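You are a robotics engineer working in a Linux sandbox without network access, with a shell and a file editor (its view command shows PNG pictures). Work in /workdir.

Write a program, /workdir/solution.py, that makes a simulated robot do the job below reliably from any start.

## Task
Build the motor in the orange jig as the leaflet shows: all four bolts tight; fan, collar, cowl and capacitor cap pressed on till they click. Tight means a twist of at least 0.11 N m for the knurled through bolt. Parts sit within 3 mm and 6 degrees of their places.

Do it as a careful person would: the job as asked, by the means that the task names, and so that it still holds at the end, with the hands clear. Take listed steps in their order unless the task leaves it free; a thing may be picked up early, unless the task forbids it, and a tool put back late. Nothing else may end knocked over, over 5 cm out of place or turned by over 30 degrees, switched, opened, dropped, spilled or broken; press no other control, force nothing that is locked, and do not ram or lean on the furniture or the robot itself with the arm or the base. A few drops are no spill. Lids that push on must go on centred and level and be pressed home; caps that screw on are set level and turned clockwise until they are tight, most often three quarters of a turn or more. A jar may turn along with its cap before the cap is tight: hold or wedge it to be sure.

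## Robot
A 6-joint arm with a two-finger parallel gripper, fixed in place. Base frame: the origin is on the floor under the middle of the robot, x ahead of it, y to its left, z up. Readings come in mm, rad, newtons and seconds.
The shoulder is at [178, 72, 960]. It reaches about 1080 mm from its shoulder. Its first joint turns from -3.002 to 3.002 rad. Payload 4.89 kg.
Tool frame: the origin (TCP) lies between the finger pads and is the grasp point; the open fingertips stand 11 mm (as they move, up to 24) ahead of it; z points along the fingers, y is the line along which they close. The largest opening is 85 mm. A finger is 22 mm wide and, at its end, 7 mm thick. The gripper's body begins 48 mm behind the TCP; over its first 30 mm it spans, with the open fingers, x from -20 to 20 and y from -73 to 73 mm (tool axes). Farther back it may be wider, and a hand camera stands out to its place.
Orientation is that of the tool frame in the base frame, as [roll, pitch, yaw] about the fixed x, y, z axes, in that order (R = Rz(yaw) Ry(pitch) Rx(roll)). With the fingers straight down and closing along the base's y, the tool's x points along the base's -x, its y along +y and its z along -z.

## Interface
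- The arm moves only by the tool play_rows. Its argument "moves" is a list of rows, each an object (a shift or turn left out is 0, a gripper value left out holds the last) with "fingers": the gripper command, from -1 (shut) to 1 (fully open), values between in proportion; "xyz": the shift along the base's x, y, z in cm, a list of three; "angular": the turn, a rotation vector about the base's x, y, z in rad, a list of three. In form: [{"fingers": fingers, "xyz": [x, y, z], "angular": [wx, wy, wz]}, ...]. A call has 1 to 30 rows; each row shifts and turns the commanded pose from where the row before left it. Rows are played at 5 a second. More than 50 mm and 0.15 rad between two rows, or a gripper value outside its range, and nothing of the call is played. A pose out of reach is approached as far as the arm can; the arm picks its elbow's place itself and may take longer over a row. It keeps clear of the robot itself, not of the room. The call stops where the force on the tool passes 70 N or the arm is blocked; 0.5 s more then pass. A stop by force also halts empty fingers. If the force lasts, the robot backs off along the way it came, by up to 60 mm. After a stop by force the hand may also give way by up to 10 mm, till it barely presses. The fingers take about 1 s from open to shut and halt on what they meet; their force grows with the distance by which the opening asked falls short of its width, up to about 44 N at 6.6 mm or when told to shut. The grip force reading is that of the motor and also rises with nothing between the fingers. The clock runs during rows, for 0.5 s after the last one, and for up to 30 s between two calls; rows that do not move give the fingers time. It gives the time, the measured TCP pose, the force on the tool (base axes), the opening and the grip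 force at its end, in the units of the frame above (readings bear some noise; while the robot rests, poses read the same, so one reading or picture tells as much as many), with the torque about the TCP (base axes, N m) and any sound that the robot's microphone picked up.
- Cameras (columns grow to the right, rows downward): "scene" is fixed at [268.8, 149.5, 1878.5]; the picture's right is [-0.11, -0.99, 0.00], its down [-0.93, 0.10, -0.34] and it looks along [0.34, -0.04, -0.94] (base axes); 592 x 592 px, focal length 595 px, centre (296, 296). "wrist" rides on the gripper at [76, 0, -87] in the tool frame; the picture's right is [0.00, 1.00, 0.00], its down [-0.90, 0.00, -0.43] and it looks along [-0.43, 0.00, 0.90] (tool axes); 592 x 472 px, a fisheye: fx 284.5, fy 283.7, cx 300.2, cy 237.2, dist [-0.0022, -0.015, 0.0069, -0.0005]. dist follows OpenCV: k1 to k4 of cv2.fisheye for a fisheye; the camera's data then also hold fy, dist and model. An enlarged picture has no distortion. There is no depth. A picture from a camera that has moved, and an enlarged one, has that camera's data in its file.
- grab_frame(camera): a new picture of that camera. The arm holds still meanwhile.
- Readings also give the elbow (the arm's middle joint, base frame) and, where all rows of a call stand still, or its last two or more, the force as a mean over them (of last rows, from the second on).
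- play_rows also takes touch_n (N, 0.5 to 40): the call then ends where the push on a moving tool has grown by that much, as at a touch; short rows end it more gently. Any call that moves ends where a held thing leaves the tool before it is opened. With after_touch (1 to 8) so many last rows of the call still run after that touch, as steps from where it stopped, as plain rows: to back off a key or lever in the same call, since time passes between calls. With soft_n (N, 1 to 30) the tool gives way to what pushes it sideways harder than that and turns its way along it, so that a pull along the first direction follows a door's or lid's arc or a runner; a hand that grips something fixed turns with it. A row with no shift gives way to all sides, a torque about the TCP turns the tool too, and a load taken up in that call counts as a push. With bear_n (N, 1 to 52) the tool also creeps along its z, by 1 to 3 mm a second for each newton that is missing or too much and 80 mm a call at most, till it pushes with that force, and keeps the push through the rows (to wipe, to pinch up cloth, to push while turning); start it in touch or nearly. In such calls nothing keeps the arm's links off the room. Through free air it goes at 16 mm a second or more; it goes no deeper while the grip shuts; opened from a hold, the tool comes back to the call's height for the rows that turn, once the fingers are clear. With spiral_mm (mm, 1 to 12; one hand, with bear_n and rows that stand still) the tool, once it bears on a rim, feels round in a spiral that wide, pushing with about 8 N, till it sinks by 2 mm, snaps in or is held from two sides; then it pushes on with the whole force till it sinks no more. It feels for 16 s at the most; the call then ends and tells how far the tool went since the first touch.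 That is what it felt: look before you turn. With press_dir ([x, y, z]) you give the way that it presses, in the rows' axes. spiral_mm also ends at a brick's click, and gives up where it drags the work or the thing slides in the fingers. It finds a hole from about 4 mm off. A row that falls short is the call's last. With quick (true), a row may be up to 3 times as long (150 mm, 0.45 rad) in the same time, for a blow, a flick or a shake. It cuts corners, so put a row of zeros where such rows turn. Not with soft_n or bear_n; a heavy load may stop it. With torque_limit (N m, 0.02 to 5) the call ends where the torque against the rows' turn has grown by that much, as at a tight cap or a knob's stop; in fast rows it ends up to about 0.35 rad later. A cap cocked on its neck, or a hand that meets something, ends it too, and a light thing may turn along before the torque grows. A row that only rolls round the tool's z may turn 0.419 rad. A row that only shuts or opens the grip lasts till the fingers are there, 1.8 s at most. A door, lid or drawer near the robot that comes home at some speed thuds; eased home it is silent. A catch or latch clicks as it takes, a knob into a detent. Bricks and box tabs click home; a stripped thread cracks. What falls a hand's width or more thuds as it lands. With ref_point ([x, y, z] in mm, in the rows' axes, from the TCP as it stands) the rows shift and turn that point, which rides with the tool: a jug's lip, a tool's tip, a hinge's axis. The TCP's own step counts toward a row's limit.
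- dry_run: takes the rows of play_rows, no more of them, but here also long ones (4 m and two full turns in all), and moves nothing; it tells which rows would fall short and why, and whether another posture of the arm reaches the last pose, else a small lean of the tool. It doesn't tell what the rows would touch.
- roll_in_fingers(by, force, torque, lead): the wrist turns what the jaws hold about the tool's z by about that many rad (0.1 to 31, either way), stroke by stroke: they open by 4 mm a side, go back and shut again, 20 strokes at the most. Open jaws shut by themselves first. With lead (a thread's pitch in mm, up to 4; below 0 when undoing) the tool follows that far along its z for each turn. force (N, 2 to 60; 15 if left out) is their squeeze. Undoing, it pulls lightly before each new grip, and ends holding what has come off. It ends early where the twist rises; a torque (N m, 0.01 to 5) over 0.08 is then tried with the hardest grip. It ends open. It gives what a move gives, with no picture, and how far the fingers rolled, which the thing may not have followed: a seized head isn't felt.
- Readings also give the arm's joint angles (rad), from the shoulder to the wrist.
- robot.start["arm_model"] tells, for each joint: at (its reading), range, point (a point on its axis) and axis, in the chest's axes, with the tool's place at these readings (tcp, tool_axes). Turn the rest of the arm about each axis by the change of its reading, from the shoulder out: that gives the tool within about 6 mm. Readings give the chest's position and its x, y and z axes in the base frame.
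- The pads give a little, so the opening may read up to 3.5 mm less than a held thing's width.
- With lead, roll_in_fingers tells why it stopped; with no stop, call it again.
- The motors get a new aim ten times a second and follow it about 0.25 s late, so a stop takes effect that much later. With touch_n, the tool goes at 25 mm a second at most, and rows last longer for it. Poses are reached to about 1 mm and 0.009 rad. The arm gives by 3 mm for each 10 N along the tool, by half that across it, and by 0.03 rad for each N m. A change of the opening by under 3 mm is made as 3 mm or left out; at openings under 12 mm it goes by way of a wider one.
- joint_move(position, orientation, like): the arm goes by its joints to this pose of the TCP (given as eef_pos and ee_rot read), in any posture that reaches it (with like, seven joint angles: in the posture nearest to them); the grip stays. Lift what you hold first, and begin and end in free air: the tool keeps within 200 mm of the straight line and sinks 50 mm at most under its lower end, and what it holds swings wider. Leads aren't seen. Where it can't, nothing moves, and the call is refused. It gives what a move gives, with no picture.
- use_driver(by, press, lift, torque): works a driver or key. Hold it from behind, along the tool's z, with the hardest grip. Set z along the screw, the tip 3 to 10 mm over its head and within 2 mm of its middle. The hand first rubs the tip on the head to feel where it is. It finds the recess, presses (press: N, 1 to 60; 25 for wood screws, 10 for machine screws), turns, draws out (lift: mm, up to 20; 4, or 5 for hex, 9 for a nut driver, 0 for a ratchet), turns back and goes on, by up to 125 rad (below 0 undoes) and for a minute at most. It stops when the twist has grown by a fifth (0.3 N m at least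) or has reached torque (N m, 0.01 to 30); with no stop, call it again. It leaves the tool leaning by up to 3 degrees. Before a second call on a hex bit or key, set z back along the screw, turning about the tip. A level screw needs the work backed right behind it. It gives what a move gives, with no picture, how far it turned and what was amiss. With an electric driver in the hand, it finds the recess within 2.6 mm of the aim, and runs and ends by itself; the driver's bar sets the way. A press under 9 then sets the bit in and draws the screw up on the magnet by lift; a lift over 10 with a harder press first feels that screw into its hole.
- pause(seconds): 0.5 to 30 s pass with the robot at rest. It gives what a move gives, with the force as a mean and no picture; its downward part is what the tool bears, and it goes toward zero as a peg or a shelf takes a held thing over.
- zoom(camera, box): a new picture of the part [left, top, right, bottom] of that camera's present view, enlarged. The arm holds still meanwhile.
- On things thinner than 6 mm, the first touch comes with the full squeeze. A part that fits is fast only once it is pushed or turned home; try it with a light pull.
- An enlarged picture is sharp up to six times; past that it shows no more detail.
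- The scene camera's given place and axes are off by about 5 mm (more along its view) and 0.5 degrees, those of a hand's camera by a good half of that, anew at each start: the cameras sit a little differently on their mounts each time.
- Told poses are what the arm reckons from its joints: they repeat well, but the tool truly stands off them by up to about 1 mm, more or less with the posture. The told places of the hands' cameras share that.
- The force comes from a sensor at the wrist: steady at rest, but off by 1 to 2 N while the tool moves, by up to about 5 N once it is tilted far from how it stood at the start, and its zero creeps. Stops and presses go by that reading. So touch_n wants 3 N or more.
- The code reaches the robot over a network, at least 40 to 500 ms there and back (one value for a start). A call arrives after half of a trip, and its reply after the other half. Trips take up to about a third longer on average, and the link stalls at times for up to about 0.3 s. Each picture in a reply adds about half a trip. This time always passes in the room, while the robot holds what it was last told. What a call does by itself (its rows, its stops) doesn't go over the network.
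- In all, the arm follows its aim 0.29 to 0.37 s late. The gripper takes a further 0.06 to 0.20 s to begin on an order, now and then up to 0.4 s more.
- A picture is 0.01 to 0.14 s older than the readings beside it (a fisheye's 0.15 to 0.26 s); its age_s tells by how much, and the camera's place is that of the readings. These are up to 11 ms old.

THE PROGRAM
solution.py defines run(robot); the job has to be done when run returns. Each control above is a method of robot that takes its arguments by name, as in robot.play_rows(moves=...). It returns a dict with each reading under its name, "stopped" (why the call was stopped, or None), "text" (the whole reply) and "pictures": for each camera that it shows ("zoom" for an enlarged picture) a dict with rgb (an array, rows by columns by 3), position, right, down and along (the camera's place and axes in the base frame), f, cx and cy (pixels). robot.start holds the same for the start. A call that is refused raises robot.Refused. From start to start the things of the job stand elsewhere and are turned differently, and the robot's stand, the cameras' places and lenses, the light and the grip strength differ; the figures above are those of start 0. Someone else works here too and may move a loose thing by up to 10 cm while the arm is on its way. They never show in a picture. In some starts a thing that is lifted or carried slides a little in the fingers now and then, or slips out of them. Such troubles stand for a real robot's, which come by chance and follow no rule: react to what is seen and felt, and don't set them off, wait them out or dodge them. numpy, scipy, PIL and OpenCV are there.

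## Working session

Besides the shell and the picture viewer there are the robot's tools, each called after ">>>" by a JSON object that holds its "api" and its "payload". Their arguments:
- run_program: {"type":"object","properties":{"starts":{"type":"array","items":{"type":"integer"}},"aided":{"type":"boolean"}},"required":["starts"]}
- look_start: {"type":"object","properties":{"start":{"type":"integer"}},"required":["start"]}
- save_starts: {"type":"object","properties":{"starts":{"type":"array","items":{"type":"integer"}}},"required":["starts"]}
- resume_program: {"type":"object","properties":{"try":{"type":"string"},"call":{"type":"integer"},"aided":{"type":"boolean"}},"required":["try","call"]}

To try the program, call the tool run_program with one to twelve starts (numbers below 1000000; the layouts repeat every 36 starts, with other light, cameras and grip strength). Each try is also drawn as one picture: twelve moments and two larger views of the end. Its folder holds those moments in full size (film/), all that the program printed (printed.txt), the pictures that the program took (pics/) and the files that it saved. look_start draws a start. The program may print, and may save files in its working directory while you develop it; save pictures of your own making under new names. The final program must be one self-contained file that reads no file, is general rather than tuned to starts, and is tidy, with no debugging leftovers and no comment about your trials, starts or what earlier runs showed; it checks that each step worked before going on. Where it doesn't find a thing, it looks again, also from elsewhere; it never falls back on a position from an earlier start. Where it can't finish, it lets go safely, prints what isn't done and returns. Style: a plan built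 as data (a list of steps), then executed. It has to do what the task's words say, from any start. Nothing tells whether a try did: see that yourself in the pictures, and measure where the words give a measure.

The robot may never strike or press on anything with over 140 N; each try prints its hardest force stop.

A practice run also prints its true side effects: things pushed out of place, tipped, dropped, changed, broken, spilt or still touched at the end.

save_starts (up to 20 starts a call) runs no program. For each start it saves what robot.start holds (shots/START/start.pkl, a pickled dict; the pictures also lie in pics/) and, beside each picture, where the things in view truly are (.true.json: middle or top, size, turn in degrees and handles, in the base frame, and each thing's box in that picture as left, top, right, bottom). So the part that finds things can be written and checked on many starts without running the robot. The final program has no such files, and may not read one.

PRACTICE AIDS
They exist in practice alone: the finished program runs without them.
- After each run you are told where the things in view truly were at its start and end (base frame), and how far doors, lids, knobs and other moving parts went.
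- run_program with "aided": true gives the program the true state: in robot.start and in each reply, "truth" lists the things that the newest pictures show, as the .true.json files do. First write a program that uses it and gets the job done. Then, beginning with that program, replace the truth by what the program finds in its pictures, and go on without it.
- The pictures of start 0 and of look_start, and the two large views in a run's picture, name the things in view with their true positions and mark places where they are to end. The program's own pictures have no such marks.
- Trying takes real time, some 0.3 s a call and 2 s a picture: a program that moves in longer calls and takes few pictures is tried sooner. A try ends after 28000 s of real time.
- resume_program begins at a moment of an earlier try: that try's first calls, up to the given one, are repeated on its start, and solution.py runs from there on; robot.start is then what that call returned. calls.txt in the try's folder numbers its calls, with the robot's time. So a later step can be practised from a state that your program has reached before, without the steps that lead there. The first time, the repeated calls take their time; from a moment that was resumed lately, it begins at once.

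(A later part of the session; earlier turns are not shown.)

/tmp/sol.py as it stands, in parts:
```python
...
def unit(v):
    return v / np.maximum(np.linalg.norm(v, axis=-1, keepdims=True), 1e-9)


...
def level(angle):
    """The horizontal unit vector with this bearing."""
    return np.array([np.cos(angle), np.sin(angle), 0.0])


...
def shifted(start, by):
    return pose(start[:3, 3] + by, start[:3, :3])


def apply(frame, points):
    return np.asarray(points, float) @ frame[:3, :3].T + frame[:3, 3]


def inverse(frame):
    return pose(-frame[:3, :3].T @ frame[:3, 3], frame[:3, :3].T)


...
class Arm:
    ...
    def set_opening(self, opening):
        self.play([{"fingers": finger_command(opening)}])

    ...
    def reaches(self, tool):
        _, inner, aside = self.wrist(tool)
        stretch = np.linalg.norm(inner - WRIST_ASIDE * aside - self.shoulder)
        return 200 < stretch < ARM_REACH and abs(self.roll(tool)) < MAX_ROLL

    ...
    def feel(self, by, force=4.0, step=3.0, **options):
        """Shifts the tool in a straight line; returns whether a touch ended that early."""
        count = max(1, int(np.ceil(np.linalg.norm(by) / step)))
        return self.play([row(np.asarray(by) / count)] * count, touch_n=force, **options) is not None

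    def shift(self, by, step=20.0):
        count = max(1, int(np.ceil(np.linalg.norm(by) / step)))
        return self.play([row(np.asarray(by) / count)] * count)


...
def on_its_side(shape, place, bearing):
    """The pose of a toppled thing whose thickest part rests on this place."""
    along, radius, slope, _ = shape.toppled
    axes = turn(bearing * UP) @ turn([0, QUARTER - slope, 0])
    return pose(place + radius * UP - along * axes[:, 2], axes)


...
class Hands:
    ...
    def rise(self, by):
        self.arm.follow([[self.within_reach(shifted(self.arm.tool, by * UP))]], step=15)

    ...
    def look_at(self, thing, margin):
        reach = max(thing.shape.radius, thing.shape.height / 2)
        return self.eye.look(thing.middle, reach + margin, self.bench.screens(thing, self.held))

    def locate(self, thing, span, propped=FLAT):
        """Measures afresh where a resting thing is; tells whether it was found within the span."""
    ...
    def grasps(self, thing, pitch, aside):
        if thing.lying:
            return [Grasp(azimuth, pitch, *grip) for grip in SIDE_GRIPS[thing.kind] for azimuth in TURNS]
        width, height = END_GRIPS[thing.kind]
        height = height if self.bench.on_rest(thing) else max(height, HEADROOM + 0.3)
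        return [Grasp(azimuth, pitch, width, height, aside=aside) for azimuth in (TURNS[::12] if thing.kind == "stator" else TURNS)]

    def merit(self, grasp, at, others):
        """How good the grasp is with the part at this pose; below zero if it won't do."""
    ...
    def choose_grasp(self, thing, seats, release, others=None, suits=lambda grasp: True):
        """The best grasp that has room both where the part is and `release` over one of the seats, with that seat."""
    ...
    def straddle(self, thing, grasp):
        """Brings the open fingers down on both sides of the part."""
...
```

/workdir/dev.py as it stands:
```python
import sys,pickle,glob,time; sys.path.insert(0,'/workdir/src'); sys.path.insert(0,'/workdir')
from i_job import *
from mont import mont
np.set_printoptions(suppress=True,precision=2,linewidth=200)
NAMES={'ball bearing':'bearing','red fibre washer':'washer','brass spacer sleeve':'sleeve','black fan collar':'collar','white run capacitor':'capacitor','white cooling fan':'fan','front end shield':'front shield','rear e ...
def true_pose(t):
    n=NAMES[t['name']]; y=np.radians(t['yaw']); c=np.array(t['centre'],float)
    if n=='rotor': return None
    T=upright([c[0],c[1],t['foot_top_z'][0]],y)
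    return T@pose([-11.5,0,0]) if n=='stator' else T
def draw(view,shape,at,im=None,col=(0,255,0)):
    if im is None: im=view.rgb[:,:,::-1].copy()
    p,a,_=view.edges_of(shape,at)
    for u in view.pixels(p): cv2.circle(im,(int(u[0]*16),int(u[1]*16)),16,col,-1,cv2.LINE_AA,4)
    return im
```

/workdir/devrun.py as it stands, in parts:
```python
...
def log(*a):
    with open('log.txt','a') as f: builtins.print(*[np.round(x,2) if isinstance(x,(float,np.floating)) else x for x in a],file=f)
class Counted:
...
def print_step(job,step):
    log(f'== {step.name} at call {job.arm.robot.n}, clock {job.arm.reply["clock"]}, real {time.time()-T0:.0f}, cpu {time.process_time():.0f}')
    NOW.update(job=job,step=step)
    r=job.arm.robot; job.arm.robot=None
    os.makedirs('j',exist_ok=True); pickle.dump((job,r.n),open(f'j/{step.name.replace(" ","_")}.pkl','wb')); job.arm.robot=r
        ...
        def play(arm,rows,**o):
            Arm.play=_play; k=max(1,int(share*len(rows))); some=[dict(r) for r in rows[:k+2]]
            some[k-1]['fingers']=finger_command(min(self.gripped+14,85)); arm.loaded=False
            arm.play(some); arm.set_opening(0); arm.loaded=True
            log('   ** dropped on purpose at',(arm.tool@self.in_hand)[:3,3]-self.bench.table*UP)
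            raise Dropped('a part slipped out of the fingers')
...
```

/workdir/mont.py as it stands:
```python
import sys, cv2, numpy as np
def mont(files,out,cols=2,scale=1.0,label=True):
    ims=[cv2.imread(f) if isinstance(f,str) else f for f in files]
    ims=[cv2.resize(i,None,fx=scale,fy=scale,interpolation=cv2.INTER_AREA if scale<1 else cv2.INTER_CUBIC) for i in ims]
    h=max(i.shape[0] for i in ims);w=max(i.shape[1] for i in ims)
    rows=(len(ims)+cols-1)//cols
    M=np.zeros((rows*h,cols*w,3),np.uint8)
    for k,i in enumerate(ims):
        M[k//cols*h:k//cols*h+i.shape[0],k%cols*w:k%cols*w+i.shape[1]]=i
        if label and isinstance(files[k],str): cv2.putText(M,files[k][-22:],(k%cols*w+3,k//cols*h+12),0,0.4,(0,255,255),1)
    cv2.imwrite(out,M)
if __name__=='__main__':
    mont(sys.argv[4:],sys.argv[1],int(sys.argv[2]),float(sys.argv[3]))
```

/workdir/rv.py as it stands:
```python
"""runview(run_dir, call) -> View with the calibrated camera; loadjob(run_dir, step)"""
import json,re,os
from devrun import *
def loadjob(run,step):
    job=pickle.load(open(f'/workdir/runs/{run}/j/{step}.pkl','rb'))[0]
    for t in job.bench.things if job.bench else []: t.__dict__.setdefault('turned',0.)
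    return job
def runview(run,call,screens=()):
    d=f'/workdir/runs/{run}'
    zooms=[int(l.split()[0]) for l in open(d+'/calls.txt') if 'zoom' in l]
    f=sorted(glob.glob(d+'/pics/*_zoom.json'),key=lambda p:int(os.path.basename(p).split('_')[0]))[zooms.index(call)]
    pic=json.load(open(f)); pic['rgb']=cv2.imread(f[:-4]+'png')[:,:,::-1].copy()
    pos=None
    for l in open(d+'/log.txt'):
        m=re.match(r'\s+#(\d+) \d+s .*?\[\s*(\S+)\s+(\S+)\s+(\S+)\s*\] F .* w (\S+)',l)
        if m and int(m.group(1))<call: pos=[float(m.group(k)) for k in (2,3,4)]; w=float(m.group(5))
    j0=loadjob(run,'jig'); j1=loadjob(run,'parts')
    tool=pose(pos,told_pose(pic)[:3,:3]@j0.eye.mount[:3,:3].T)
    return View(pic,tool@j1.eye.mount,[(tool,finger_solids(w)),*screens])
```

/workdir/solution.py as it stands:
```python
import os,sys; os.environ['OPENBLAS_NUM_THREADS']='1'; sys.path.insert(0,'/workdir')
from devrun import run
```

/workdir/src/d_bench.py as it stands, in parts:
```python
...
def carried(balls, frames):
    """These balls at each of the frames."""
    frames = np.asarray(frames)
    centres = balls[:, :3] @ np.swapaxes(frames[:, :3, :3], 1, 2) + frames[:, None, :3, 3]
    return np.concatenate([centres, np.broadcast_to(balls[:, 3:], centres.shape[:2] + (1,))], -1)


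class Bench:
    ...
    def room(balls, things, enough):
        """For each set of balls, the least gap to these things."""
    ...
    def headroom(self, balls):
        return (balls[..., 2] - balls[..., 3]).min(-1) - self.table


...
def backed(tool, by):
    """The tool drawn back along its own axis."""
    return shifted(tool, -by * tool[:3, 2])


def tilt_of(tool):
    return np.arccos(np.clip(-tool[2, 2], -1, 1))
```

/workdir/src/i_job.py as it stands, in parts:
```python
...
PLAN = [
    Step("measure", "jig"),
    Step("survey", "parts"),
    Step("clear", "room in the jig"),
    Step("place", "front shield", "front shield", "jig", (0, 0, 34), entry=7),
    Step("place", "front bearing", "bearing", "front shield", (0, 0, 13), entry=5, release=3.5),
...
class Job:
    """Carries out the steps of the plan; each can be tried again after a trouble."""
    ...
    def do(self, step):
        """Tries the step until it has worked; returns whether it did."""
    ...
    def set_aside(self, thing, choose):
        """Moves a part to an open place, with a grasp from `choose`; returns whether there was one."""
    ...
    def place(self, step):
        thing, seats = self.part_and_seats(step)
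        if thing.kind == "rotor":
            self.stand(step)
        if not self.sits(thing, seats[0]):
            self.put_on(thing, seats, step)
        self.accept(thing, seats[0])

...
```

```bash
cd /workdir && ls runs/032_start4/o_19* runs/032_start14/o_17* runs/032_start8/o_2[4-9]* runs/032_start6/o_35*; python3 mont.py /tmp/m.png 4 0.6 runs/032_start4/o_194*sleeve* $(ls runs/032_start4/o_200*sleeve* | head -1) runs/032_start14/o_173* $(ls runs/032_start14/o_179*sleeve* | head -1) $(ls runs/032_start6/o_358* | head -2) $(ls runs/032_start8/o_2[89]*size* | head -2); awk '/dropped on purpose/{p=1} p' runs/032_start8/log.txt | grep -v '^      #' | cut -c1-190 | tail -22
```

```text
runs/032_start14/o_173_scan_sleeve_62.jpg
runs/032_start14/o_179_size_sleeve_56.jpg
runs/032_start14/o_179_size_sleeve_59.jpg
runs/032_start14/o_179_size_sleeve_9.jpg
runs/032_start4/o_194_scan_sleeve_81.jpg
runs/032_start6/o_352_scan_capacitor_32.jpg
runs/032_start6/o_358_size_capacitor_29.jpg
runs/032_start6/o_358_size_capacitor_76.jpg
runs/032_start6/o_358_size_capacitor_79.jpg
runs/032_start8/o_245_scan_bolt_95.jpg
runs/032_start8/o_248_scan_bolt_95.jpg
runs/032_start8/o_252_scan_bolt_95.jpg
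runs/032_start8/o_258_size_bolt_33.jpg
runs/032_start8/o_258_size_bolt_80.jpg
runs/032_start8/o_258_size_bolt_83.jpg
runs/032_start8/o_270_scan_bolt_83.jpg
runs/032_start8/o_271_scan_bolt_80.jpg
runs/032_start8/o_285_scan_bolt_83.jpg
runs/032_start8/o_291_size_bolt_30.jpg
runs/032_start8/o_291_size_bolt_33.jpg
runs/032_start8/o_291_size_bolt_80.jpg
   #266 scan bolt: moved [ 1.42 -2.48  0.  ] [ 0.  -0.   1.2] share 0.36 at [634.3 533.1   2.4] ERR [-19.5  48.3   0.1] tilt 86
   #267 scan bolt: moved [ 1.16 -0.34  0.  ] [ 0.  -0.   0.1] share 0.26 at [640.  454.    2.4] ERR [33.9 38.8  0.1] tilt 86
   #270 scan bolt: moved [-128.77  132.61   13.26] [  -6.2    6.4 -178. ] share 0.51 at [643.5 561.5  15.7] ERR [29.9 89.1  8.7] tilt 86
   #271 scan bolt: moved [ -36.59 -200.75   33.73] [   4.9   26.  -177.4] share 0.54 at [588.1 335.   36.2] ERR [-49.9 -61.1  47.2] tilt 86
   #272 scan bolt: moved [ 3.18 -3.33 -0.  ] [-0.   0.  -2.2] share 0.19 at [940.8 386.2   2.4] ERR [ 50.8  -3.4 -44.9] tilt 0
   #275 scan bolt: moved [ 0.   -1.34  0.  ] [0.  0.  0.1] share 0.43 at [601.9 537.6   2.4] ERR [-43.3  52.2   0.1] tilt 86
   #276 scan bolt: moved [-1.53  1.59 -0.  ] [-0.   0.   0.1] share 0.20 at [881.3 436.6   2.4] ERR [ 25.7  24.5 -44.9] tilt 0
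   #277 scan bolt: moved [ 0.69 -0.98  0.  ] [ 0.  -0.  -0.1] share 0.13 at [754.2 569.2   2.4] ERR [88.4 88.2  0.1] tilt 86
   #280 scan bolt: moved [-0.34  0.32  0.  ] [ 0.  -0.  -0.3] share 0.20 at [804.5 292.5   2.4] ERR [ -9.1 -44.6 -44.9] tilt 0
   #283 scan bolt: moved [-0.23 -0.46  0.  ] [-0.  -0.  -0.4] share 0.23 at [775.3 430.    2.4] ERR [-61.5  51.9 -44.9] tilt 0
   #284 scan bolt: moved [-0.58 -0.77  0.  ] [-0.  0. -0.] share 0.39 at [798.5 296.7   2.4] ERR [-13.9 -42.  -44.9] tilt 0
   #285 scan bolt: moved [-0.24 -0.81 -3.98] [ 0.1  3.3 -2.1] share 0.52 at [691.  432.7  -1.5] ERR [-0.8  0.  -1.2] tilt 86
   #291 size bolt: moved [ 0.14 -1.71  3.96] [-0.1 -3.3 -0.9] share 0.43 at [691.1 431.    2.4] ERR [-0.8 -0.9  0.1] tilt 86
   #291 size bolt: moved [ 0.14 -1.71  3.96] [-0.1 -3.3 -0.9] share 0.43 at [691.1 431.    2.4] ERR [-0.8 -0.9  0.1] tilt 86
   #291 size bolt: moved [ 0.14 -1.71  3.96] [-0.1 -3.3 -0.9] share 0.43 at [691.1 431.    2.4] ERR [-0.8 -0.9  0.1] tilt 86
!! bolt 1: there is no room to take the bolt
!! bolt 1: there is no room to take the bolt
!! bolt 1: there is no room to take the bolt
!! bolt 1: there is no room to take the bolt
!! bolt 1: there is no room to take the bolt
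!! bolt 1: there is no room to take the bolt
!! Not done: bolt 1, bolt 2, bolt 3, bolt 4, hands clear
```

View /tmp/m.png

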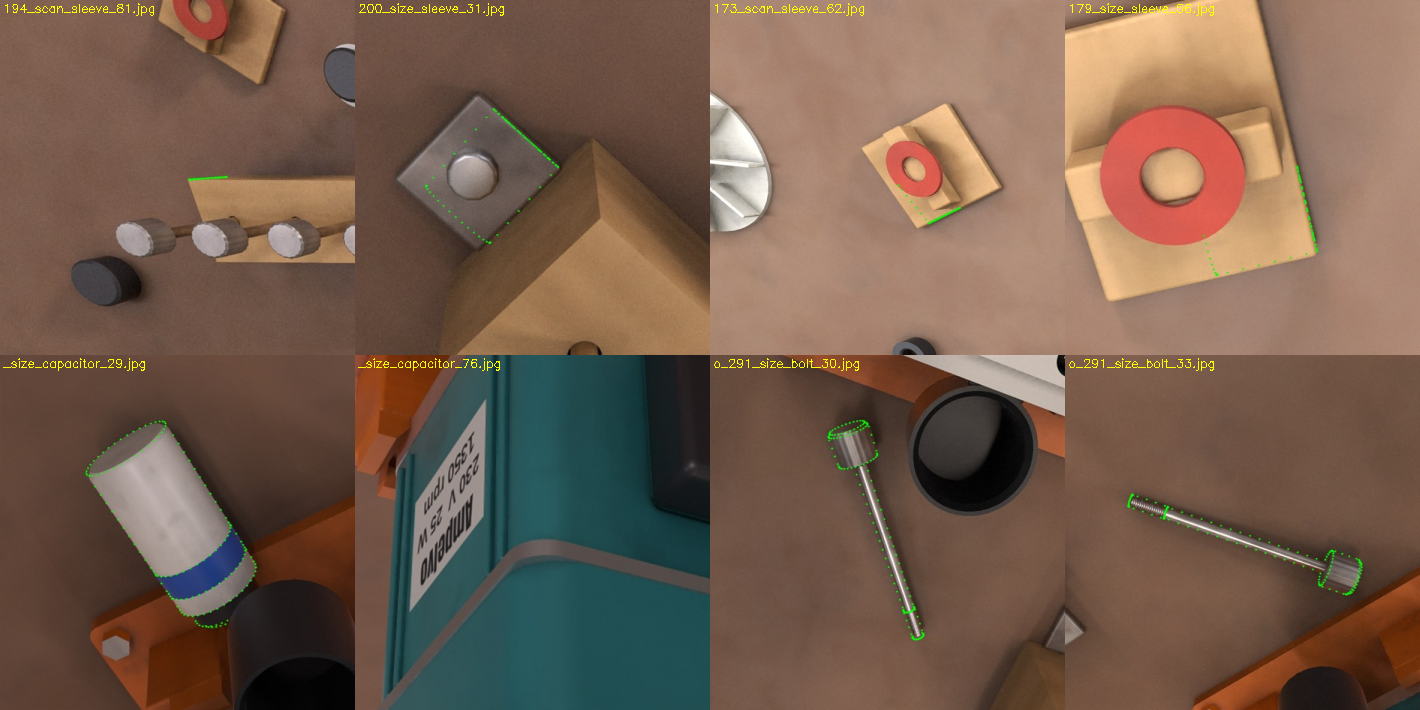

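```bash
cd /workdir && for f in runs/029_start*/log.txt runs/032_start*/log.txt; do awk -v f=$f '{a[NR]=$0} /left the tool|slipped in the fingers/{print "--- " f; for(i=NR-4;i<=NR;i++) if (a[i] !~ /hold-loose/) print substr(a[i],1,210)}' $f; done | head -90
```

```text
--- runs/029_start1/log.txt
      #408 1137s play_ {'bear_n': 45} [495.8 523.3 939.5] F [-5.0, -2.9, 44.4] w 8.8  
   pressed 45 5.37 [-5.  -2.9 44.4]
      #409 1139s play_ {'bear_n': 52} [495.6 523.4 939.4] F [-5.8, -3.7, 52.4] w 8.8  
   pressed 52 5.27 [-5.8 -3.7 52.4]
      #410 1140s play_  [496.  522.7 939.1] F [1.0, -0.5, 0.2] w 11.2 {'stopped in row 2': 'the held thing left the tool; the commanded pose is now the measured one'} stopped in row 2: the held thing left the t
--- runs/029_start11/log.txt
   #87 hold front shield: moved [ -0.5   -0.45 -14.5 ] [-0.1  0.3 -0.1] share 0.85 at [342.1 433.5   0.5] ERR [ 0.1  0.5 -1.7] tilt 0
      #88 111s play_  [342.1 433.9 791.1] F [-0.2, -0.2, 0.2] w 0.0 {'stopped in row 1': 'the held thing left the tool; the commanded pose is now the measured one'} stopped in row 1: the held thing left the too
--- runs/032_start10/log.txt
      #117 223s play_ {'touch_n': 7} [346.1 474.7 766.5] F [0.0, 0.5, 0.0] w 39.3  
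      #118 225s play_  [346.1 474.7 766.4] F [0.0, 0.3, 0.2] w 29.9  
      #119 226s play_  [346.2 474.3 779.9] F [0.1, 1.1, -0.7] w 29.9  
   #120 hold bearing: moved [-0.02  0.07 -0.01] [-0.  0. -0.] share 0.98 at [346.4 474.6  13.1] ERR [-0.6  0.6 -0.1] tilt 0
      #121 229s play_  [372.9 491.5 829.2] F [-0.3, 0.1, -0.7] w 0.0 {'stopped in row 5': 'the held thing left the tool; the commanded pose is now the measured one'} stopped in row 5: the held thing left the to
--- runs/032_start10/log.txt
      #292 580s play_  [279.9 611.5 790.6] F [0.2, 1.1, 0.0] w 49.1  
   #293 locate rear shield: moved [0.09 0.08 0.12] [ 0. -0.  0.] share 0.83 at [280.1 611.9  -0.2] ERR [-0.9 -0.1  0.1] tilt 0
      #294 582s play_ {'touch_n': 7} [279.7 611.8 772.5] F [0.3, 0.4, -0.2] w 49.1  
      #295 585s play_  [279.7 611.7 772.5] F [-0.1, 0.3, -0.2] w 40.0  
      #296 587s play_  [279.9 611.7 787. ] F [0.2, 0.6, -0.6] w 24.0 {'stopped in row 2': 'the held thing left the tool; the commanded pose is now the measured one'} stopped in row 2: the held thing left the to
--- runs/032_start18/log.txt
   #335 hold cap: moved [ 0.11 -0.1   0.05] [ 0.1  0.1 -0.2] share 0.75 at [800.  156.2  13.6] 
      #336 551s play_  [674.5 390.9 846.2] F [0.4, -0.3, -0.9] w 0.0 {'stopped in row 18': 'the held thing left the tool; the commanded pose is now the measured one'} stopped in row 18: the held thing left the 
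```

```bash
cd /workdir && grep -n -B7 -A4 'left the tool\|slipped' runs/029_start*/log.txt | grep -v 'hold-loose\|scan' | cut -c1-200 | sed 's/runs.029_//; s/.log.txt//' | head -70; grep -c 'grasp ' runs/029_start*/log.txt runs/032_start*/log.txt | tr '\n' ' '
```

```text
start1-493-   pressed 29 5.37 [-2.8 -1.3 28.4]
start1-494-      #407 1136s play_ {'bear_n': 37} [495.8 523.2 939.6] F [-3.8, -2.0, 36.7] w 8.5  
start1-495-   pressed 37 5.47 [-3.8 -2.  36.7]
start1-496-      #408 1137s play_ {'bear_n': 45} [495.8 523.3 939.5] F [-5.0, -2.9, 44.4] w 8.8  
start1-497-   pressed 45 5.37 [-5.  -2.9 44.4]
start1-498-      #409 1139s play_ {'bear_n': 52} [495.6 523.4 939.4] F [-5.8, -3.7, 52.4] w 8.8  
start1-499-   pressed 52 5.27 [-5.8 -3.7 52.4]
start1:500:      #410 1140s play_  [496.  522.7 939.1] F [1.0, -0.5, 0.2] w 11.2 {'stopped in row 2': 'the held thing left the tool; the commanded pose is now the measured one'} stopp
start1:501:!! cowl: a part slipped out of the fingers
start1-502-      #411 1142s play_  [496.  522.8 969.4] F [1.0, -0.5, 0.4] w 11.2  
start1-503-   grasp cowl 0 0 36
start1-504-      #412 1144s play_  [504.6 522.1 993.2] F [1.0, -0.6, 0.2] w 45.2  
start1-505-   #413 locate cowl: moved [-3.42 -1.34 -0.32] [-0.   0.   0.1] share 0.39 at [492.6 521.2 116.7] ERR [-0.6 -0.8  2.2] tilt 0
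--
start11-76-      #85 109s play_  [342.3 434.  772.1] F [-0.1, -1.0, 0.7] w 38.5  
start11-77-      #86 110s play_  [342.4 433.8 787. ] F [0.4, -0.3, -0.3] w 38.7  
start11-82-   #87 hold front shield: moved [ -0.5   -0.45 -14.5 ] [-0.1  0.3 -0.1] share 0.85 at [342.1 433.5   0.5] ERR [ 0.1  0.5 -1.7] tilt 0
start11:83:      #88 111s play_  [342.1 433.9 791.1] F [-0.2, -0.2, 0.2] w 0.0 {'stopped in row 1': 'the held thing left the tool; the commanded pose is now the measured one'} stopped
start11:84:!! front shield: a part slipped out of the fingers
start11-85-      #89 113s pause {'seconds': 1.0} [342.  433.9 791.2] F [0.2, -0.4, -0.1] w 0.0  
start11-86-      #90 114s play_  [342.  433.9 791.2] F [-0.1, -0.4, 0.1] w 48.8  
start11-87-      #91 117s play_  [342.3 433.7 940.3] F [0.1, -0.3, -0.3] w 48.8  
start11-88-      #92 120s play_  [347.2 442.5 981. ] F [0.3, -0.1, -0.2] w 84.7  
runs/029_start1/log.txt:23 runs/029_start11/log.txt:20 runs/029_start13/log.txt:0 runs/029_start16/log.txt:20 runs/029_start2/log.txt:5 runs/029_start4/log.txt:3 runs/029_start5/log.txt:18 runs/029_start6/log.txt:3 runs/029_start7/log.txt:18 runs/029_start9/log.txt:25 runs/032_start10/log.txt:21 runs/032_start12/log.txt:15 runs/032_start13/log.txt:15 runs/032_start14/log.txt:6 runs/032_start15/log.txt:12 runs/032_start17/log.txt:14 runs/032_start18/log.txt:17 runs/032_start19/log.txt:15 runs/032_start2/log.txt:18 runs/032_start4/log.txt:6 runs/032_start6/log.txt:14 runs/032_start8/log.txt:10 
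```

```bash
cd /workdir && awk '/dropped on purpose/{p=1} p' runs/032_start2/log.txt | grep -v '^      #' | cut -c1-170 | awk '/!!/||/size/||/share 0.[4-9]/||/dropped/' | head -50; ls runs/032_start2/film | head -20
```

```text
   ** dropped on purpose at [471.54 510.32 127.81]
!! rotor: a part slipped out of the fingers
!! rotor: not to be seen: rotor
!! rotor: not to be seen: rotor
   #394 scan rotor: moved [ 4.19 29.68 27.22] [-39.4  -1.9   6.5] share 0.43 at [431.4 470.1 157.6] ERR [-83.5  27.4  28.5] tilt 0
   #399 scan rotor: moved [ 65.15 -94.94  24.97] [  34.4  -48.6 -167.7] share 0.40 at [454.7 480.5 155.4] ERR [-87.   27.2  26.5] tilt 0
   #412 scan rotor: moved [-0.93  0.63  0.  ] [0.  0.  0.1] share 0.41 at [478.7 536.7  20.4] ERR [ 21.  -28.6 -58.7] tilt 0
   #466 size rotor: moved [-38.77  -8.75  66.68] [-20.4 -18.3 -12.8] share 0.13 at [524.  409.1 120.4] ERR [  3.9 -40.4 -14.9] tilt 0
   #466 size rotor: moved [-38.77  -8.75  66.68] [-20.4 -18.3 -12.8] share 0.13 at [524.  409.1 120.4] ERR [  3.9 -40.4 -14.9] tilt 0
   #466 size rotor: moved [-38.77  -8.75  66.68] [-20.4 -18.3 -12.8] share 0.13 at [524.  409.1 120.4] ERR [  3.9 -40.4 -14.9] tilt 0
!! rotor: not to be seen: rotor
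   #613 size rotor: moved [-25.44  -2.59  68.81] [36.2  2.4 -4.2] share 0.19 at [482.3 543.5  89.2] ERR [-30.7 -22.9 -36.3] tilt 0
   #613 size rotor: moved [-25.44  -2.59  68.81] [36.2  2.4 -4.2] share 0.19 at [482.3 543.5  89.2] ERR [-30.7 -22.9 -36.3] tilt 0
   #613 size rotor: moved [-25.44  -2.59  68.81] [36.2  2.4 -4.2] share 0.19 at [482.3 543.5  89.2] ERR [-30.7 -22.9 -36.3] tilt 0
!! rotor: not to be seen: rotor
   #662 scan rotor: moved [-28.43   3.57  16.2 ] [  1.  -10.3  -1.5] share 0.42 at [458.5 503.4  36.6] ERR [ 30.    1.5 -28.4] tilt 0
   #709 size rotor: moved [-10.13   3.77  36.26] [18.   9.3 16.1] share 0.17 at [479.2 532.1  51.4] ERR [-37.3 -86.7  21.4] tilt 90
   #709 size rotor: moved [-10.13   3.77  36.26] [18.   9.3 16.1] share 0.17 at [479.2 532.1  51.4] ERR [-37.3 -86.7  21.4] tilt 90
   #709 size rotor: moved [-10.13   3.77  36.26] [18.   9.3 16.1] share 0.17 at [479.2 532.1  51.4] ERR [-37.3 -86.7  21.4] tilt 90
   #718 scan rotor: moved [-0.45  0.13  0.  ] [-0.   0.  -0.6] share 0.56 at [514.2 516.2  20.4] ERR [-2.2 -0.2  0.3] tilt 90
   #724 size rotor: moved [ 1.91 -1.    0.  ] [-0.   0.   0.3] share 0.61 at [516.1 515.2  20.4] ERR [-0.6 -0.8  0.3] tilt 90
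   #724 size rotor: moved [ 1.91 -1.    0.  ] [-0.   0.   0.3] share 0.61 at [516.1 515.2  20.4] ERR [-0.6 -0.8  0.3] tilt 90
   #724 size rotor: moved [ 1.91 -1.    0.  ] [-0.   0.   0.3] share 0.61 at [516.1 515.2  20.4] ERR [-0.6 -0.8  0.3] tilt 90
   #726 locate rack: moved [0.24 0.08 0.08] [ 0.  -0.   0.1] share 0.81 at [602.6 472.9   0.4] 
   #728 locate rotor: moved [-0.27  0.44  0.  ] [ 0.  -0.   0.1] share 0.56 at [515.8 515.6  20.4] ERR [-0.9 -0.3  0.3] tilt 90
   #730 locate rotor: moved [ 0.49 -0.53  0.  ] [-0.  0. -0.] share 0.60 at [516.3 515.1  20.4] ERR [-0.4 -0.9  0.3] tilt 90
   #735 hold-loose rotor: moved [-0.52  0.56 -2.99] [-0.1 -0.  -0.2] share 0.45 at [515.9 515.8  31.4] 
   #735 hold-loose rotor: moved [-0.76  0.44 -4.05] [ 0.7 -0.9 -0.3] share 0.44 at [515.7 515.7  30.3] 
   #735 hold-loose rotor: moved [-0.7   0.42 -3.87] [ 1.  -1.3 -0.3] share 0.48 at [515.7 515.7  30.5] 
   #735 hold-loose rotor: moved [-0.32  0.56 -1.89] [-0.7  0.7 -0.2] share 0.56 at [516.1 515.8  32.5] 
   #735 hold rotor: moved [-0.35  0.15  0.05] [-0.  -0.  -0.1] share 0.57 at [516.1 515.4  34.4] ERR [-0.7 -0.5  0.2] tilt 90
   #737 hold-loose rotor: moved [ 0.15  0.29 -1.1 ] [-0.2  0.6 -0.5] share 0.61 at [143.2 524.2  33.4] 
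   #737 hold-loose rotor: moved [ 0.18  0.29 -0.99] [-0.2  1.1 -0.5] share 0.63 at [143.2 524.2  33.5] 
   #737 hold-loose rotor: moved [-0.2   0.41 -2.85] [-0.2 -0.9 -0.5] share 0.47 at [142.8 524.4  31.7] 
   #737 hold-loose rotor: moved [-0.25  0.38 -3.24] [-0.2 -1.6 -0.5] share 0.45 at [142.8 524.3  31.3] 
   #737 hold rotor: moved [ 0.01  0.13 -0.02] [-0.1  0.  -0.3] share 0.53 at [143.  524.1  34.5] ERR [-0.2 -0.4  0.3] tilt 90
   #745 locate rotor: moved [-0.65  0.28 -0.  ] [-0.  -0.  -0.2] share 0.57 at [142.4 524.4  20.4] ERR [-0.7 -0.5  0.3] tilt 90
   #747 locate rotor: moved [0.12 0.35 0.  ] [ 0.  0. -0.] share 0.53 at [142.6 524.8  20.4] ERR [-0.6 -0.2  0.3] tilt 90
   #749 locate rotor: moved [-0.25 -0.46  0.  ] [0.  0.  0.2] share 0.57 at [142.3 524.3  20.4] ERR [-0.9 -0.4  0.3] tilt 90
   #753 hold-loose rotor: moved [-0.12 -0.04  0.66] [-0.1  0.5 -0. ] share 0.66 at [141.6 525.4  35. ] 
   #753 hold-loose rotor: moved [0.02 0.12 0.31] [-0.1 -0.2 -0.2] share 0.67 at [141.7 525.5  34.7] 
   #753 hold-loose rotor: moved [ 0.45  0.23 -0.15] [-0.2 -1.4 -0.5] share 0.65 at [142.1 525.7  34.2] 
   #753 hold-loose rotor: moved [ 0.49  0.29 -0.43] [-0.2 -1.7 -0.6] share 0.63 at [142.2 525.7  34. ] 
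   #753 hold rotor: moved [-0.04  0.14  0.09] [-0.1  0.  -0.2] share 0.68 at [141.6 525.6  34.5] ERR [-0.5  0.3  0.4] tilt 90
   #755 hold-loose rotor: moved [ 0.21 -0.05 -0.12] [-0.5  0.5  0.1] share 0.68 at [603.7 472.1  66.4] 
   #755 hold-loose rotor: moved [2.6  1.47 0.52] [ 1.1 -2.   0.1] share 0.58 at [606.1 473.7  67.1] 
   #755 hold-loose rotor: moved [0.71 0.38 0.17] [ 0.1 -0.3  0.1] share 0.63 at [604.2 472.6  66.7] 
   #755 hold-loose rotor: moved [1.54 0.9  0.44] [ 0.6 -1.2  0.1] share 0.63 at [605.  473.1  67. ] 
   #755 hold rotor: moved [0.15 0.07 0.13] [-0. -0.  0.] share 0.63 at [603.7 472.3  66.7] ERR [-0.4 -0.1 -0.6] tilt 1
   #755 mark rack: moved [ 0.01 -0.23  0.08] [ 0.  -0.1  0. ] share 0.88 at [602.6 472.6   0.5] 
00_0s.png
01_54s.png
02_127s.png
03_228s.png
04_361s.png
05_563s.png
06_875s.png
07_1082s.png
08_1337s.png
09_1647s.png
10_2143s.png
11_2538s.png
```

```bash
cd /workdir && awk '/== fan/{p=1} p' runs/032_start15/log.txt | grep -v 'hold-loose' | cut -c1-170 | head -24; echo; awk '/== rotor at/{p=1} p' runs/032_start13/log.txt | grep -v 'hold-loose' | cut -c1-170 | head -40
```

```text
== fan at call 322, clock 591.0, real 1052, cpu 133
   grasp fan 0 0 20
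      #323 595s play_  [437.  543.7 840.5] F [0.2, -0.6, 0.8] w 29.2  
   #324 locate fan: moved [ 0.27 -0.08 -0.03] [ 0. -0.  0.] share 0.89 at [437.5 543.2   0. ] ERR [0.5 0.2 1.3] tilt 0
      #325 596s play_  [437.2 542.6 795.3] F [0.5, -0.5, 0.9] w 29.2  
   #326 locate fan: moved [-0.13  0.18 -0.3 ] [-0.  0.  0.] share 0.83 at [437.4 543.4  -0.3] ERR [0.4 0.4 1. ] tilt 0
      #327 598s play_  [438.4 543.7 795.4] F [0.7, -0.3, 0.8] w 29.2  
      #328 599s play_  [436.4 542.7 795.5] F [0.5, -0.2, 0.1] w 29.2  
      #329 601s play_  [437.7 543.6 795. ] F [0.4, -0.3, 0.4] w 29.2  
      #330 602s play_ {'touch_n': 7} [438.  543.6 777.7] F [0.6, -0.7, 0.7] w 29.2  
      #331 604s play_  [438.  543.6 777.7] F [0.0, -0.6, 0.9] w 20.0  
      #332 605s play_  [437.8 543.6 791.4] F [0.1, -0.7, -0.7] w 20.0  
   #333 hold fan: moved [ 0.25 -0.13 -0.01] [-0.1 -0.1 -0. ] share 0.86 at [437.5 543.2  13.4] ERR [0.5 0.2 0.7] tilt 0
      #334 609s play_  [567.  595.1 959.9] F [0.0, -0.6, 0.4] w 34.4 {'heard': 'thud'} 
      #335 611s play_  [566.9 595.2 959.8] F [-0.3, -0.6, 0.6] w 0.0 {'heard': 'thud'} 
   ** dropped on purpose at [566.78 594.62 181.81]
!! fan: a part slipped out of the fingers
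      #336 612s pause {'seconds': 1.0} [566.9 595.2 959.9] F [0.0, -0.6, 0.5] w 0.0  
      #337 614s play_  [566.9 595.2 959.9] F [-0.4, -0.6, 0.3] w 28.8  
      #338 615s play_  [567.1 595.4 989.9] F [0.2, -0.5, 0.1] w 28.8  
      #339 618s play_  [ 561.2  588.1 1060.8] F [0.5, -0.2, 0.3] w 84.8  
   #340 locate fan: moved [ 3.76 -4.93  0.13] [ 0.  -0.1  0. ] share 0.11 at [570.8 589.8 132.9] ERR [192.8 336.7 874.2] tilt 0
      #341 620s play_  [ 568.2  597.8 1007. ] F [0.4, -0.6, 0.8] w 84.8  
      #343 624s play_  [ 565.3  597.4 1006.7] F [0.4, -0.6, 0.6] w 84.8  

== rotor at call 164, clock 266.4, real 568, cpu 49
   grasp rotor 0 0 7.8
      #165 271s play_  [637.5 578.6 978.9] F [0.1, 0.3, 0.0] w 16.5  
   #166 locate rotor: moved [1.34 0.25 0.07] [ 0. -0.  0.] share 0.69 at [638.8 578.5   3.5] ERR [ 0.8 -0.5  0.4] tilt 0
      #167 273s play_  [638.5 578.7 935. ] F [0.1, 0.1, 0.1] w 16.5  
   #168 locate rotor: moved [-0.21  0.    0.13] [-0. -0. -0.] share 0.75 at [638.6 578.5   3.6] ERR [ 0.5 -0.4  0.5] tilt 0
      #169 275s play_ {'touch_n': 7} [638.3 578.4 901.6] F [0.3, 0.0, -0.1] w 16.5  
      #170 277s play_  [638.3 578.3 901.8] F [0.1, 0.0, 0.4] w 7.7  
      #171 279s play_  [638.6 579.  963.8] F [0.2, -0.3, -4.3] w 7.7  
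   #172 hold rotor: moved [-0.48 -0.17 -0.  ] [-0.  0. -0.] share 0.65 at [638.6 578.4  65.6] ERR [ 0.5 -0.3  1.5] tilt 0
      #173 284s play_  [460.7 630.  975.4] F [0.1, 0.0, -3.8] w 7.7  
   #174 hold rotor: moved [-0.17 -0.15  0.04] [-0.  0.  0.] share 0.73 at [460.2 630.   77.2] ERR [ 0.4 -0.   1.1] tilt 0
   #174 mark stator: moved [-0.    0.15 -0.04] [ 0.   0.  -0.1] share 0.79 at [460.9 630.1  42. ] ERR [ 1.  -0.1  1. ] tilt 0
      #175 286s play_  [460.4 630.4 966.8] F [0.2, 0.0, -3.4] w 7.7  
      #176 292s play_ {'touch_n': 6} [460.8 630.5 905.9] F [0.2, 0.4, -2.4] w 7.7 {'stopped in row 22': "the force on the tool changed by as much as was asked; the comman
   lowered 0.78 [0.19 0.11] [ 0.2  0.4 -2.4]
      #177 293s play_  [460.8 630.6 905.9] F [0.3, -0.2, 0.4] w 17.2  
      #178 295s play_  [460.3 630.2 963.4] F [0.4, 0.0, -0.2] w 17.2  
   #179 locate rotor: moved [-0.29 -1.14  4.16] [ 0.1 -0.3 -0. ] share 0.61 at [459.8 629.1  11.2] ERR [-0.5 -1.1  5.1] tilt 0
   askew [-0.29 -1.14  4.16] 0.01
!! rotor: the rotor does not sit right
      #180 297s play_  [460.4 630.3 993.4] F [0.3, 0.1, -0.6] w 17.2  
   grasp rotor 0 0 7.8
      #181 299s play_  [458.8 628.2 987.5] F [0.2, -0.1, -0.1] w 16.7  
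   #182 locate rotor: moved [-0.09  0.39 -0.01] [0. 0. 0.] share 0.59 at [459.8 629.5  11.2] ERR [-0.6 -0.7  5.1] tilt 0
      #183 301s play_  [459.2 629.1 941.8] F [0.4, 0.3, 0.5] w 16.7  
      #184 303s play_ {'touch_n': 7} [459.4 629.1 909.8] F [0.1, 0.3, 0.3] w 16.7  
      #185 305s play_  [459.3 629.1 909.9] F [0.1, 0.1, 0.3] w 7.7  
      #186 307s play_  [459.  629.  979.6] F [0.0, 0.3, -4.3] w 7.7  
   #187 hold rotor: moved [-0.15  0.14 -0.04] [0. 0. 0.] share 0.69 at [459.7 629.2  80.8] ERR [-0.8 -1.   4.7] tilt 0
      #188 310s play_  [460.6 630.5 975.5] F [0.3, 0.1, -3.7] w 7.7  
   #189 hold rotor: moved [ 0.03 -0.06  0.  ] [-0.  0. -0.] share 0.68 at [461.3 630.6  76.7] ERR [-0.1 -0.5  4.6] tilt 0
   #189 mark stator: moved [ 0.37  0.47 -0.02] [ 0.   0.  -0.1] share 0.79 at [461.2 630.4  42. ] ERR [1.4 0.2 1. ] tilt 0
      #190 312s play_  [460.3 630.5 968. ] F [0.5, -0.1, -4.0] w 7.7  
      #191 318s play_ {'touch_n': 6} [460.6 630.5 909.9] F [0.7, 0.0, -2.6] w 7.7 {'stopped in row 22': "the force on the tool changed by as much as was asked; the comman
   lowered 4.13 [-0.32 -0.09] [ 0.7  0.  -2.6]
      #192 319s play_  [460.6 630.5 909.9] F [0.0, 0.1, 0.2] w 16.7  
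      #193 321s play_  [460.2 631.  967.1] F [0.4, -0.1, -0.4] w 16.7  
   #194 locate rotor: moved [ 0.01 -0.09  0.04] [ 0.  0. -0.] share 0.51 at [460.1 630.1   7. ] ERR [0.2 0.1 1. ] tilt 0
== sleeve at call 194, clock 320.8, real 671, cpu 53
```

```bash
cd /workdir && cat > t20.py <<'E'
from rv import *
import time
job=loadjob('032_start8','bolt_1'); h=job.hands; b=job.bench; arm=job.arm
bolt=min(b.all('bolt'),key=lambda t:np.linalg.norm(t.middle-b.frame[:3,3]))
tip=np.array([691.1,431.,b.table+2.4]); mid=np.array([646,439,745.]); d=np.arctan2(*(mid-tip)[1::-1])
bolt.at=on_its_side(bolt.shape,np.r_[tip[:2],b.table]+86.3*level(d),d); bolt.socket=0
print(apply(inverse(b.frame)@bolt.at,[[0,0,0],[0,0,93]]).round(1))
others=b.others(bolt)
for style in SIDE_STYLES:
    out=[]
    for g in h.grasps(bolt,*style):
        tool=bolt.at@g.hand
        if tilt_of(tool)>1.2: continue
        balls=carried(g.balls,[backed(tool,k) for k in (0,15,40,80,115)])
        out.append('%d:%s%.0f/%.1f'%(np.degrees(tilt_of(tool)),'' if arm.reaches(tool) else 'X',b.room(balls,others,6).min(),b.headroom(balls).min()))
    print(style,' '.join(out))
E
python3 t20.py
```

```text
[[  23.9 -154.     2.4]
 [ -29.3  -78.     8.2]]
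(0.785, 0) 41:-35/2.3 43:-46/-2.4 49:-45/-6.4 57:-47/-11.1 66:-48/-16.3 66:5/-16.3 57:5/-11.1 49:-8/-6.4 43:-22/-2.4
(0.6, 0) 52:-33/2.3 53:-35/-2.4 57:-32/-6.6 63:-38/-11.6 63:-2/-11.6 57:-11/-6.6 53:-21/-2.4
(0.95, 0) 32:-34/2.5 34:-46/-2.2 42:-53/-6.2 52:-53/-10.6 63:-52/-14.5 63:6/-14.5 52:6/-10.6 42:-7/-6.2 34:-23/-2.2
(1.2, 0) 17:-23/2.7 22:-34/-2.0 34:-42/-6.0 47:-45/-9.9 60:-42/-14.0 60:6/-14.0 47:6/-9.9 34:0/-6.0 22:-11/-2.0
(1.5, 0) 0:-12/3.0 14:-19/-1.7 29:-28/-5.8 44:-35/-9.7 59:X-35/-14.3 59:6/-14.3 44:6/-9.7 29:-1/-5.8 14:-13/-1.7
(-1.2, 0) 60:6/-14.0 47:6/-9.9 34:0/-6.0 22:-11/-2.0 17:-23/2.7 22:-34/-2.0 34:-42/-6.0 47:-45/-9.9 60:-42/-14.0
(-0.95, 0) 63:6/-14.5 52:6/-10.6 42:-7/-6.2 34:-23/-2.2 32:-34/2.5 34:-46/-2.2 42:-53/-6.2 52:-53/-10.6 63:-52/-14.5
(-0.7, 0) 68:-15/-17.5 59:-14/-11.3 52:-11/-6.4 48:-21/-2.4 46:-31/2.3 48:-41/-2.4 52:-41/-6.4 59:-43/-11.3 68:-47/-17.5
```

```bash
cd /workdir && cat > exp1.py <<'E'
import os,sys; os.environ['OPENBLAS_NUM_THREADS']='1'; sys.path.insert(0,'/workdir')
from devrun import *
from i_job import *
def run(robot):
    job=Job(Counted(robot))
    for s in PLAN[:2]: print_step(job,s); job.do(s)
    h,arm,b=job.hands,job.arm,job.bench; w=b.one('washer')
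    job.set_aside(w,h.choose_grasp)
    for name in ['touch','touch','bear3','bear6','blind0.6','blind0','slow','bear10','touchP','bearP']:
        log('TRY',name)
        pitch=0.25*name.endswith('P')
        g=max(h.grasps(w,pitch,0),key=lambda g:h.merit(g,w.at,b.others(w)))
        if pitch: g.hand=shifted(g.hand,-7.5*unit(g.hand[:3,0]*[1,1,0])*-1*np.sign((g.hand[:3,0])[2])*-1)
        h.straddle(w,g)
        if name.startswith('touch'): arm.feel(-4*UP,3,1); arm.set_opening(0)
        elif name.startswith('bear'):
            n=float(name[4:].replace('P','4')); arm.play([row()]*4,bear_n=n); arm.play([{'fingers':-1.}]+[row()]*5,bear_n=n)
        elif name.startswith('blind'):
            arm.shift((float(name[5:])-1.5)*UP+1.5*UP+0*UP); arm.play([row((b.table+23.9+float(name[5:])-arm.place[2])*UP),row(),row()]); arm.set_opening(0)
        elif name=='slow':
            arm.feel(-4*UP,3,1); arm.set_opening(28); arm.set_opening(20)
        log('SHUT',name,arm.opening,arm.place[2]-b.table,arm.force)
        z=arm.place[2]
        h.rise(15); log('LIFTED',name,arm.opening)
        v=h.look_at(w,20); cv2.imwrite(f'e_{name}.jpg',v.rgb[:,:,::-1])
        if arm.opening>15: arm.feel(-18*UP,4,2)
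        arm.set_opening(33); h.rise(60); h.locate(w,12)
E
cp exp1.py solution.py
```

```text
(no output)
```

>>> {"api": "run_program", "payload": {"starts": [48], "aided": true}}

```text
start 48: the program ran to its end; ended at 273 s after 200 calls; force stops 0; side effects: none; picture: runs/033_start48/film.png
truly, at the start (base frame, mm): front end shield middle [405.0, 464.0, 749.0], turned 33.0 degrees; ball bearing middle [811.0, 212.0, 744.0], turned 20.0 degrees; teal motor stator middle [464.0, 631.0, 777.0], turned 13.0 degrees; motor rotor middle [616.0, 434.0, 760.0], turned -33.0 degrees; brass spacer sleeve middle [643.0, 89.0, 749.0], turned -50.0 degrees; ball bearing middle [857.0, 487.0, 744.0], turned -86.0 degrees; red fibre washer middle [687.0, 158.0, 755.0], turned -68.0 degrees; rear end shield middle [255.0, 628.0, 750.0], turned -128.0 degrees; white run capacitor middle [741.0, 260.0, 767.0], turned 178.0 degrees; knurled through bolt middle [747.0, 399.0, 790.0], turned -45.0 degrees; knurled through bolt middle [769.0, 376.0, 790.0], turned -45.0 degrees; knurled through bolt middle [792.0, 354.0, 790.0], turned -45.0 degrees; knurled through bolt middle [814.0, 331.0, 790.0], turned -45.0 degrees; white cooling fan middle [530.0, 305.0, 751.0], turned 82.0 degrees; black fan collar middle [789.0, 459.0, 744.0], turned -3.0 degrees; teal fan cowl middle [166.0, 736.0, 769.0], turned 126.0 degrees
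truly, at the end (base frame, mm): front end shield middle [405.0, 464.0, 749.0], turned 33.0 degrees; ball bearing middle [811.0, 212.0, 744.0], turned 20.0 degrees; teal motor stator middle [464.0, 631.0, 777.0], turned 13.0 degrees; motor rotor middle [616.0, 434.0, 760.0], turned -33.0 degrees; brass spacer sleeve middle [643.0, 89.0, 749.0], turned -50.0 degrees; ball bearing middle [857.0, 487.0, 744.0], turned -86.0 degrees; red fibre washer middle [686.0, 157.0, 755.0], turned -70.0 degrees; rear end shield middle [255.0, 628.0, 750.0], turned -128.0 degrees; white run capacitor middle [741.0, 260.0, 767.0], turned 178.0 degrees; knurled through bolt middle [747.0, 399.0, 790.0], turned -45.0 degrees; knurled through bolt middle [769.0, 376.0, 790.0], turned -45.0 degrees; knurled through bolt middle [792.0, 354.0, 790.0], turned -45.0 degrees; knurled through bolt middle [814.0, 331.0, 790.0], turned -45.0 degrees; white cooling fan middle [530.0, 305.0, 751.0], turned 82.0 degrees; black fan collar middle [789.0, 459.0, 744.0], turned -3.0 degrees; teal fan cowl middle [166.0, 736.0, 769.0], turned 126.0 degrees
```

```bash
cd /workdir && awk '/TRY/{p=1} p' runs/033_start48/log.txt | grep -B3 'SHUT\|LIFTED' | grep -v 'locate\|^--' | cut -c1-130 | grep -v "play_  .*w 3[23]" | head -70
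```

```text
      #72 126s play_ {'touch_n': 7} [686.3 158.6 775.5] F [-0.4, 0.3, -0.6] w 32.8  
      #73 128s play_ {'touch_n': 3} [686.8 158.5 770.9] F [-0.4, 0.0, -0.3] w 32.8  
      #74 129s play_  [686.8 158.6 771. ] F [-0.3, 0.0, 0.1] w 23.8  
SHUT touch 23.8 31.24 [-0.3  0.   0.1]
   ** moved red fibre washer [687. 159. 755.] (call 74) -> [687. 159. 770.] call 75
      #75 130s play_  [686.6 158.6 785.7] F [-0.4, 0.6, -0.4] w 23.8  
LIFTED touch 23.8
      #85 141s play_ {'touch_n': 7} [686.8 158.2 774.9] F [-0.2, 0.2, 0.3] w 33.1  
      #86 143s play_ {'touch_n': 3} [686.9 158.2 770.6] F [0.3, 0.8, -0.5] w 33.1  
      #87 144s play_  [686.8 158.3 770.8] F [-0.4, 0.2, -0.5] w 23.8  
SHUT touch 23.8 31.04 [-0.4  0.2 -0.5]
   ** moved red fibre washer [687. 158. 755.] (call 87) -> [687. 158. 770.] call 88
      #88 145s play_  [686.8 158.3 786. ] F [-0.1, 0.6, -0.7] w 23.8  
LIFTED touch 23.8
      #98 156s play_ {'touch_n': 7} [685.9 158.1 775.1] F [0.1, 0.3, 0.1] w 33.1  
      #99 157s play_ {'bear_n': 3.0} [686.2 158.2 770.9] F [-0.2, 0.1, -0.1] w 33.1  
      #100 160s play_ {'bear_n': 3.0} [686.3 158.2 771. ] F [-0.6, 0.0, 2.5] w 23.8  
SHUT bear3 23.8 31.24 [-0.6  0.   2.5]
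   ** moved red fibre washer [686. 158. 755.] (call 100) -> [686. 158. 769.] call 101
      #101 161s play_  [685.9 158.3 784.7] F [-0.4, 0.4, -1.1] w 23.8  
LIFTED bear3 23.8
      #111 171s play_ {'touch_n': 7} [686.  157.9 775.2] F [-0.1, 0.6, -0.5] w 33.1  
      #112 173s play_ {'bear_n': 6.0} [685.9 157.9 766.8] F [-0.7, 0.8, 2.6] w 33.1  
      #113 175s play_ {'bear_n': 6.0} [686.9 157.5 767.6] F [0.0, 0.2, 6.0] w 23.8  
SHUT bear6 23.8 27.84 [0.  0.2 6. ]
   ** moved red fibre washer [686. 158. 755.] (call 113) -> [686. 158. 767.] call 114
      #114 176s play_  [686.8 157.8 779.3] F [0.1, 0.5, -1.0] w 23.8  
LIFTED bear6 23.8
      #127 190s play_  [685.5 157.5 767.4] F [-1.5, 0.4, 7.9] w 23.8  
SHUT blind0.6 23.8 27.64 [-1.5  0.4  7.9]
   ** moved red fibre washer [686. 158. 755.] (call 127) -> [686. 158. 766.] call 128
      #128 191s play_  [685.3 157.5 778.9] F [-0.4, 0.4, -0.7] w 23.8  
LIFTED blind0.6 23.8
      #141 206s play_  [686.3 157.  767.4] F [-2.0, -0.3, 10.4] w 23.8  
SHUT blind0 23.8 27.64 [-2.  -0.3 10.4]
   ** moved red fibre washer [686. 157. 755.] (call 141) -> [686. 156. 765.] call 142
      #142 206s play_  [686.4 156.1 778.1] F [0.3, 0.8, -0.8] w 23.8  
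LIFTED blind0 23.8
      #153 218s play_ {'touch_n': 3} [685.9 156.2 771.3] F [-0.5, 0.1, 0.2] w 33.1  
      #154 219s play_  [685.9 156.3 771.3] F [-0.5, 0.0, 0.1] w 28.4  
      #155 220s play_  [685.8 156.3 771.3] F [-0.6, 0.1, 0.0] w 23.8  
SHUT slow 23.8 31.54 [-0.6  0.1  0. ]
   ** moved red fibre washer [686. 157. 755.] (call 155) -> [686. 157. 770.] call 156
      #156 221s play_  [686.  156.4 786.4] F [-0.4, -0.1, -0.9] w 23.8  
LIFTED slow 23.8
      #166 232s play_ {'touch_n': 7} [685.7 156.4 775.2] F [0.0, 0.6, -0.7] w 32.8  
      #167 234s play_ {'bear_n': 10.0} [685.8 156.6 766.6] F [-3.6, 0.1, 13.3] w 33.1  
      #168 236s play_ {'bear_n': 10.0} [686.  156.7 767.3] F [-3.8, -0.7, 11.9] w 23.0  
SHUT bear10 23.0 27.54 [-3.8 -0.7 11.9]
   ** moved red fibre washer [686. 157. 755.] (call 168) -> [686. 157. 765.] call 169
      #169 237s play_  [686.  156.7 777.6] F [-0.3, 0.3, -0.7] w 23.0  
LIFTED bear10 23.0
      #179 248s play_ {'touch_n': 7} [675.8 156.4 777.3] F [1.0, 0.4, -0.3] w 33.1  
      #180 249s play_ {'touch_n': 3} [675.6 156.5 772.7] F [1.1, 0.7, 0.3] w 33.1  
      #181 250s play_  [675.5 156.5 772.8] F [0.7, 0.6, 0.7] w 23.8  
SHUT touchP 23.8 33.04 [0.7 0.6 0.7]
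   ** moved red fibre washer [685. 157. 755.] (call 181) -> [685. 157. 770.] call 182
      #182 251s play_  [675.5 156.5 788.2] F [0.8, 0.3, -0.6] w 23.8  
LIFTED touchP 23.8
      #192 262s play_ {'touch_n': 7} [675.8 153.7 777.2] F [0.7, 1.0, -0.1] w 33.5  
      #193 264s play_ {'bear_n': 4.0} [677.8 154.4 771.2] F [0.5, 0.8, 1.0] w 33.5  
      #194 267s play_ {'bear_n': 4.0} [677.9 154.5 771.3] F [-0.2, 0.9, 5.4] w 23.8  
SHUT bearP 23.8 31.54 [-0.2  0.9  5.4]
   ** moved red fibre washer [686. 157. 755.] (call 194) -> [685. 157. 768.] call 195
      #195 268s play_  [677.8 154.6 784.4] F [0.7, 0.5, 0.1] w 23.8  
LIFTED bearP 23.8
```

```bash
cd /workdir && python3 - <<'E'
s=open('exp1.py').read()
s=s.replace("    job.set_aside(w,h.choose_grasp)\n","    job.set_aside(w,lambda t,p,r:h.choose_grasp(t,p,4.5)); assert w.at[2,3]<b.table+2\n")
open('exp1.py','w').write(s)
E
cp exp1.py solution.py
```

```text
(no output)
```

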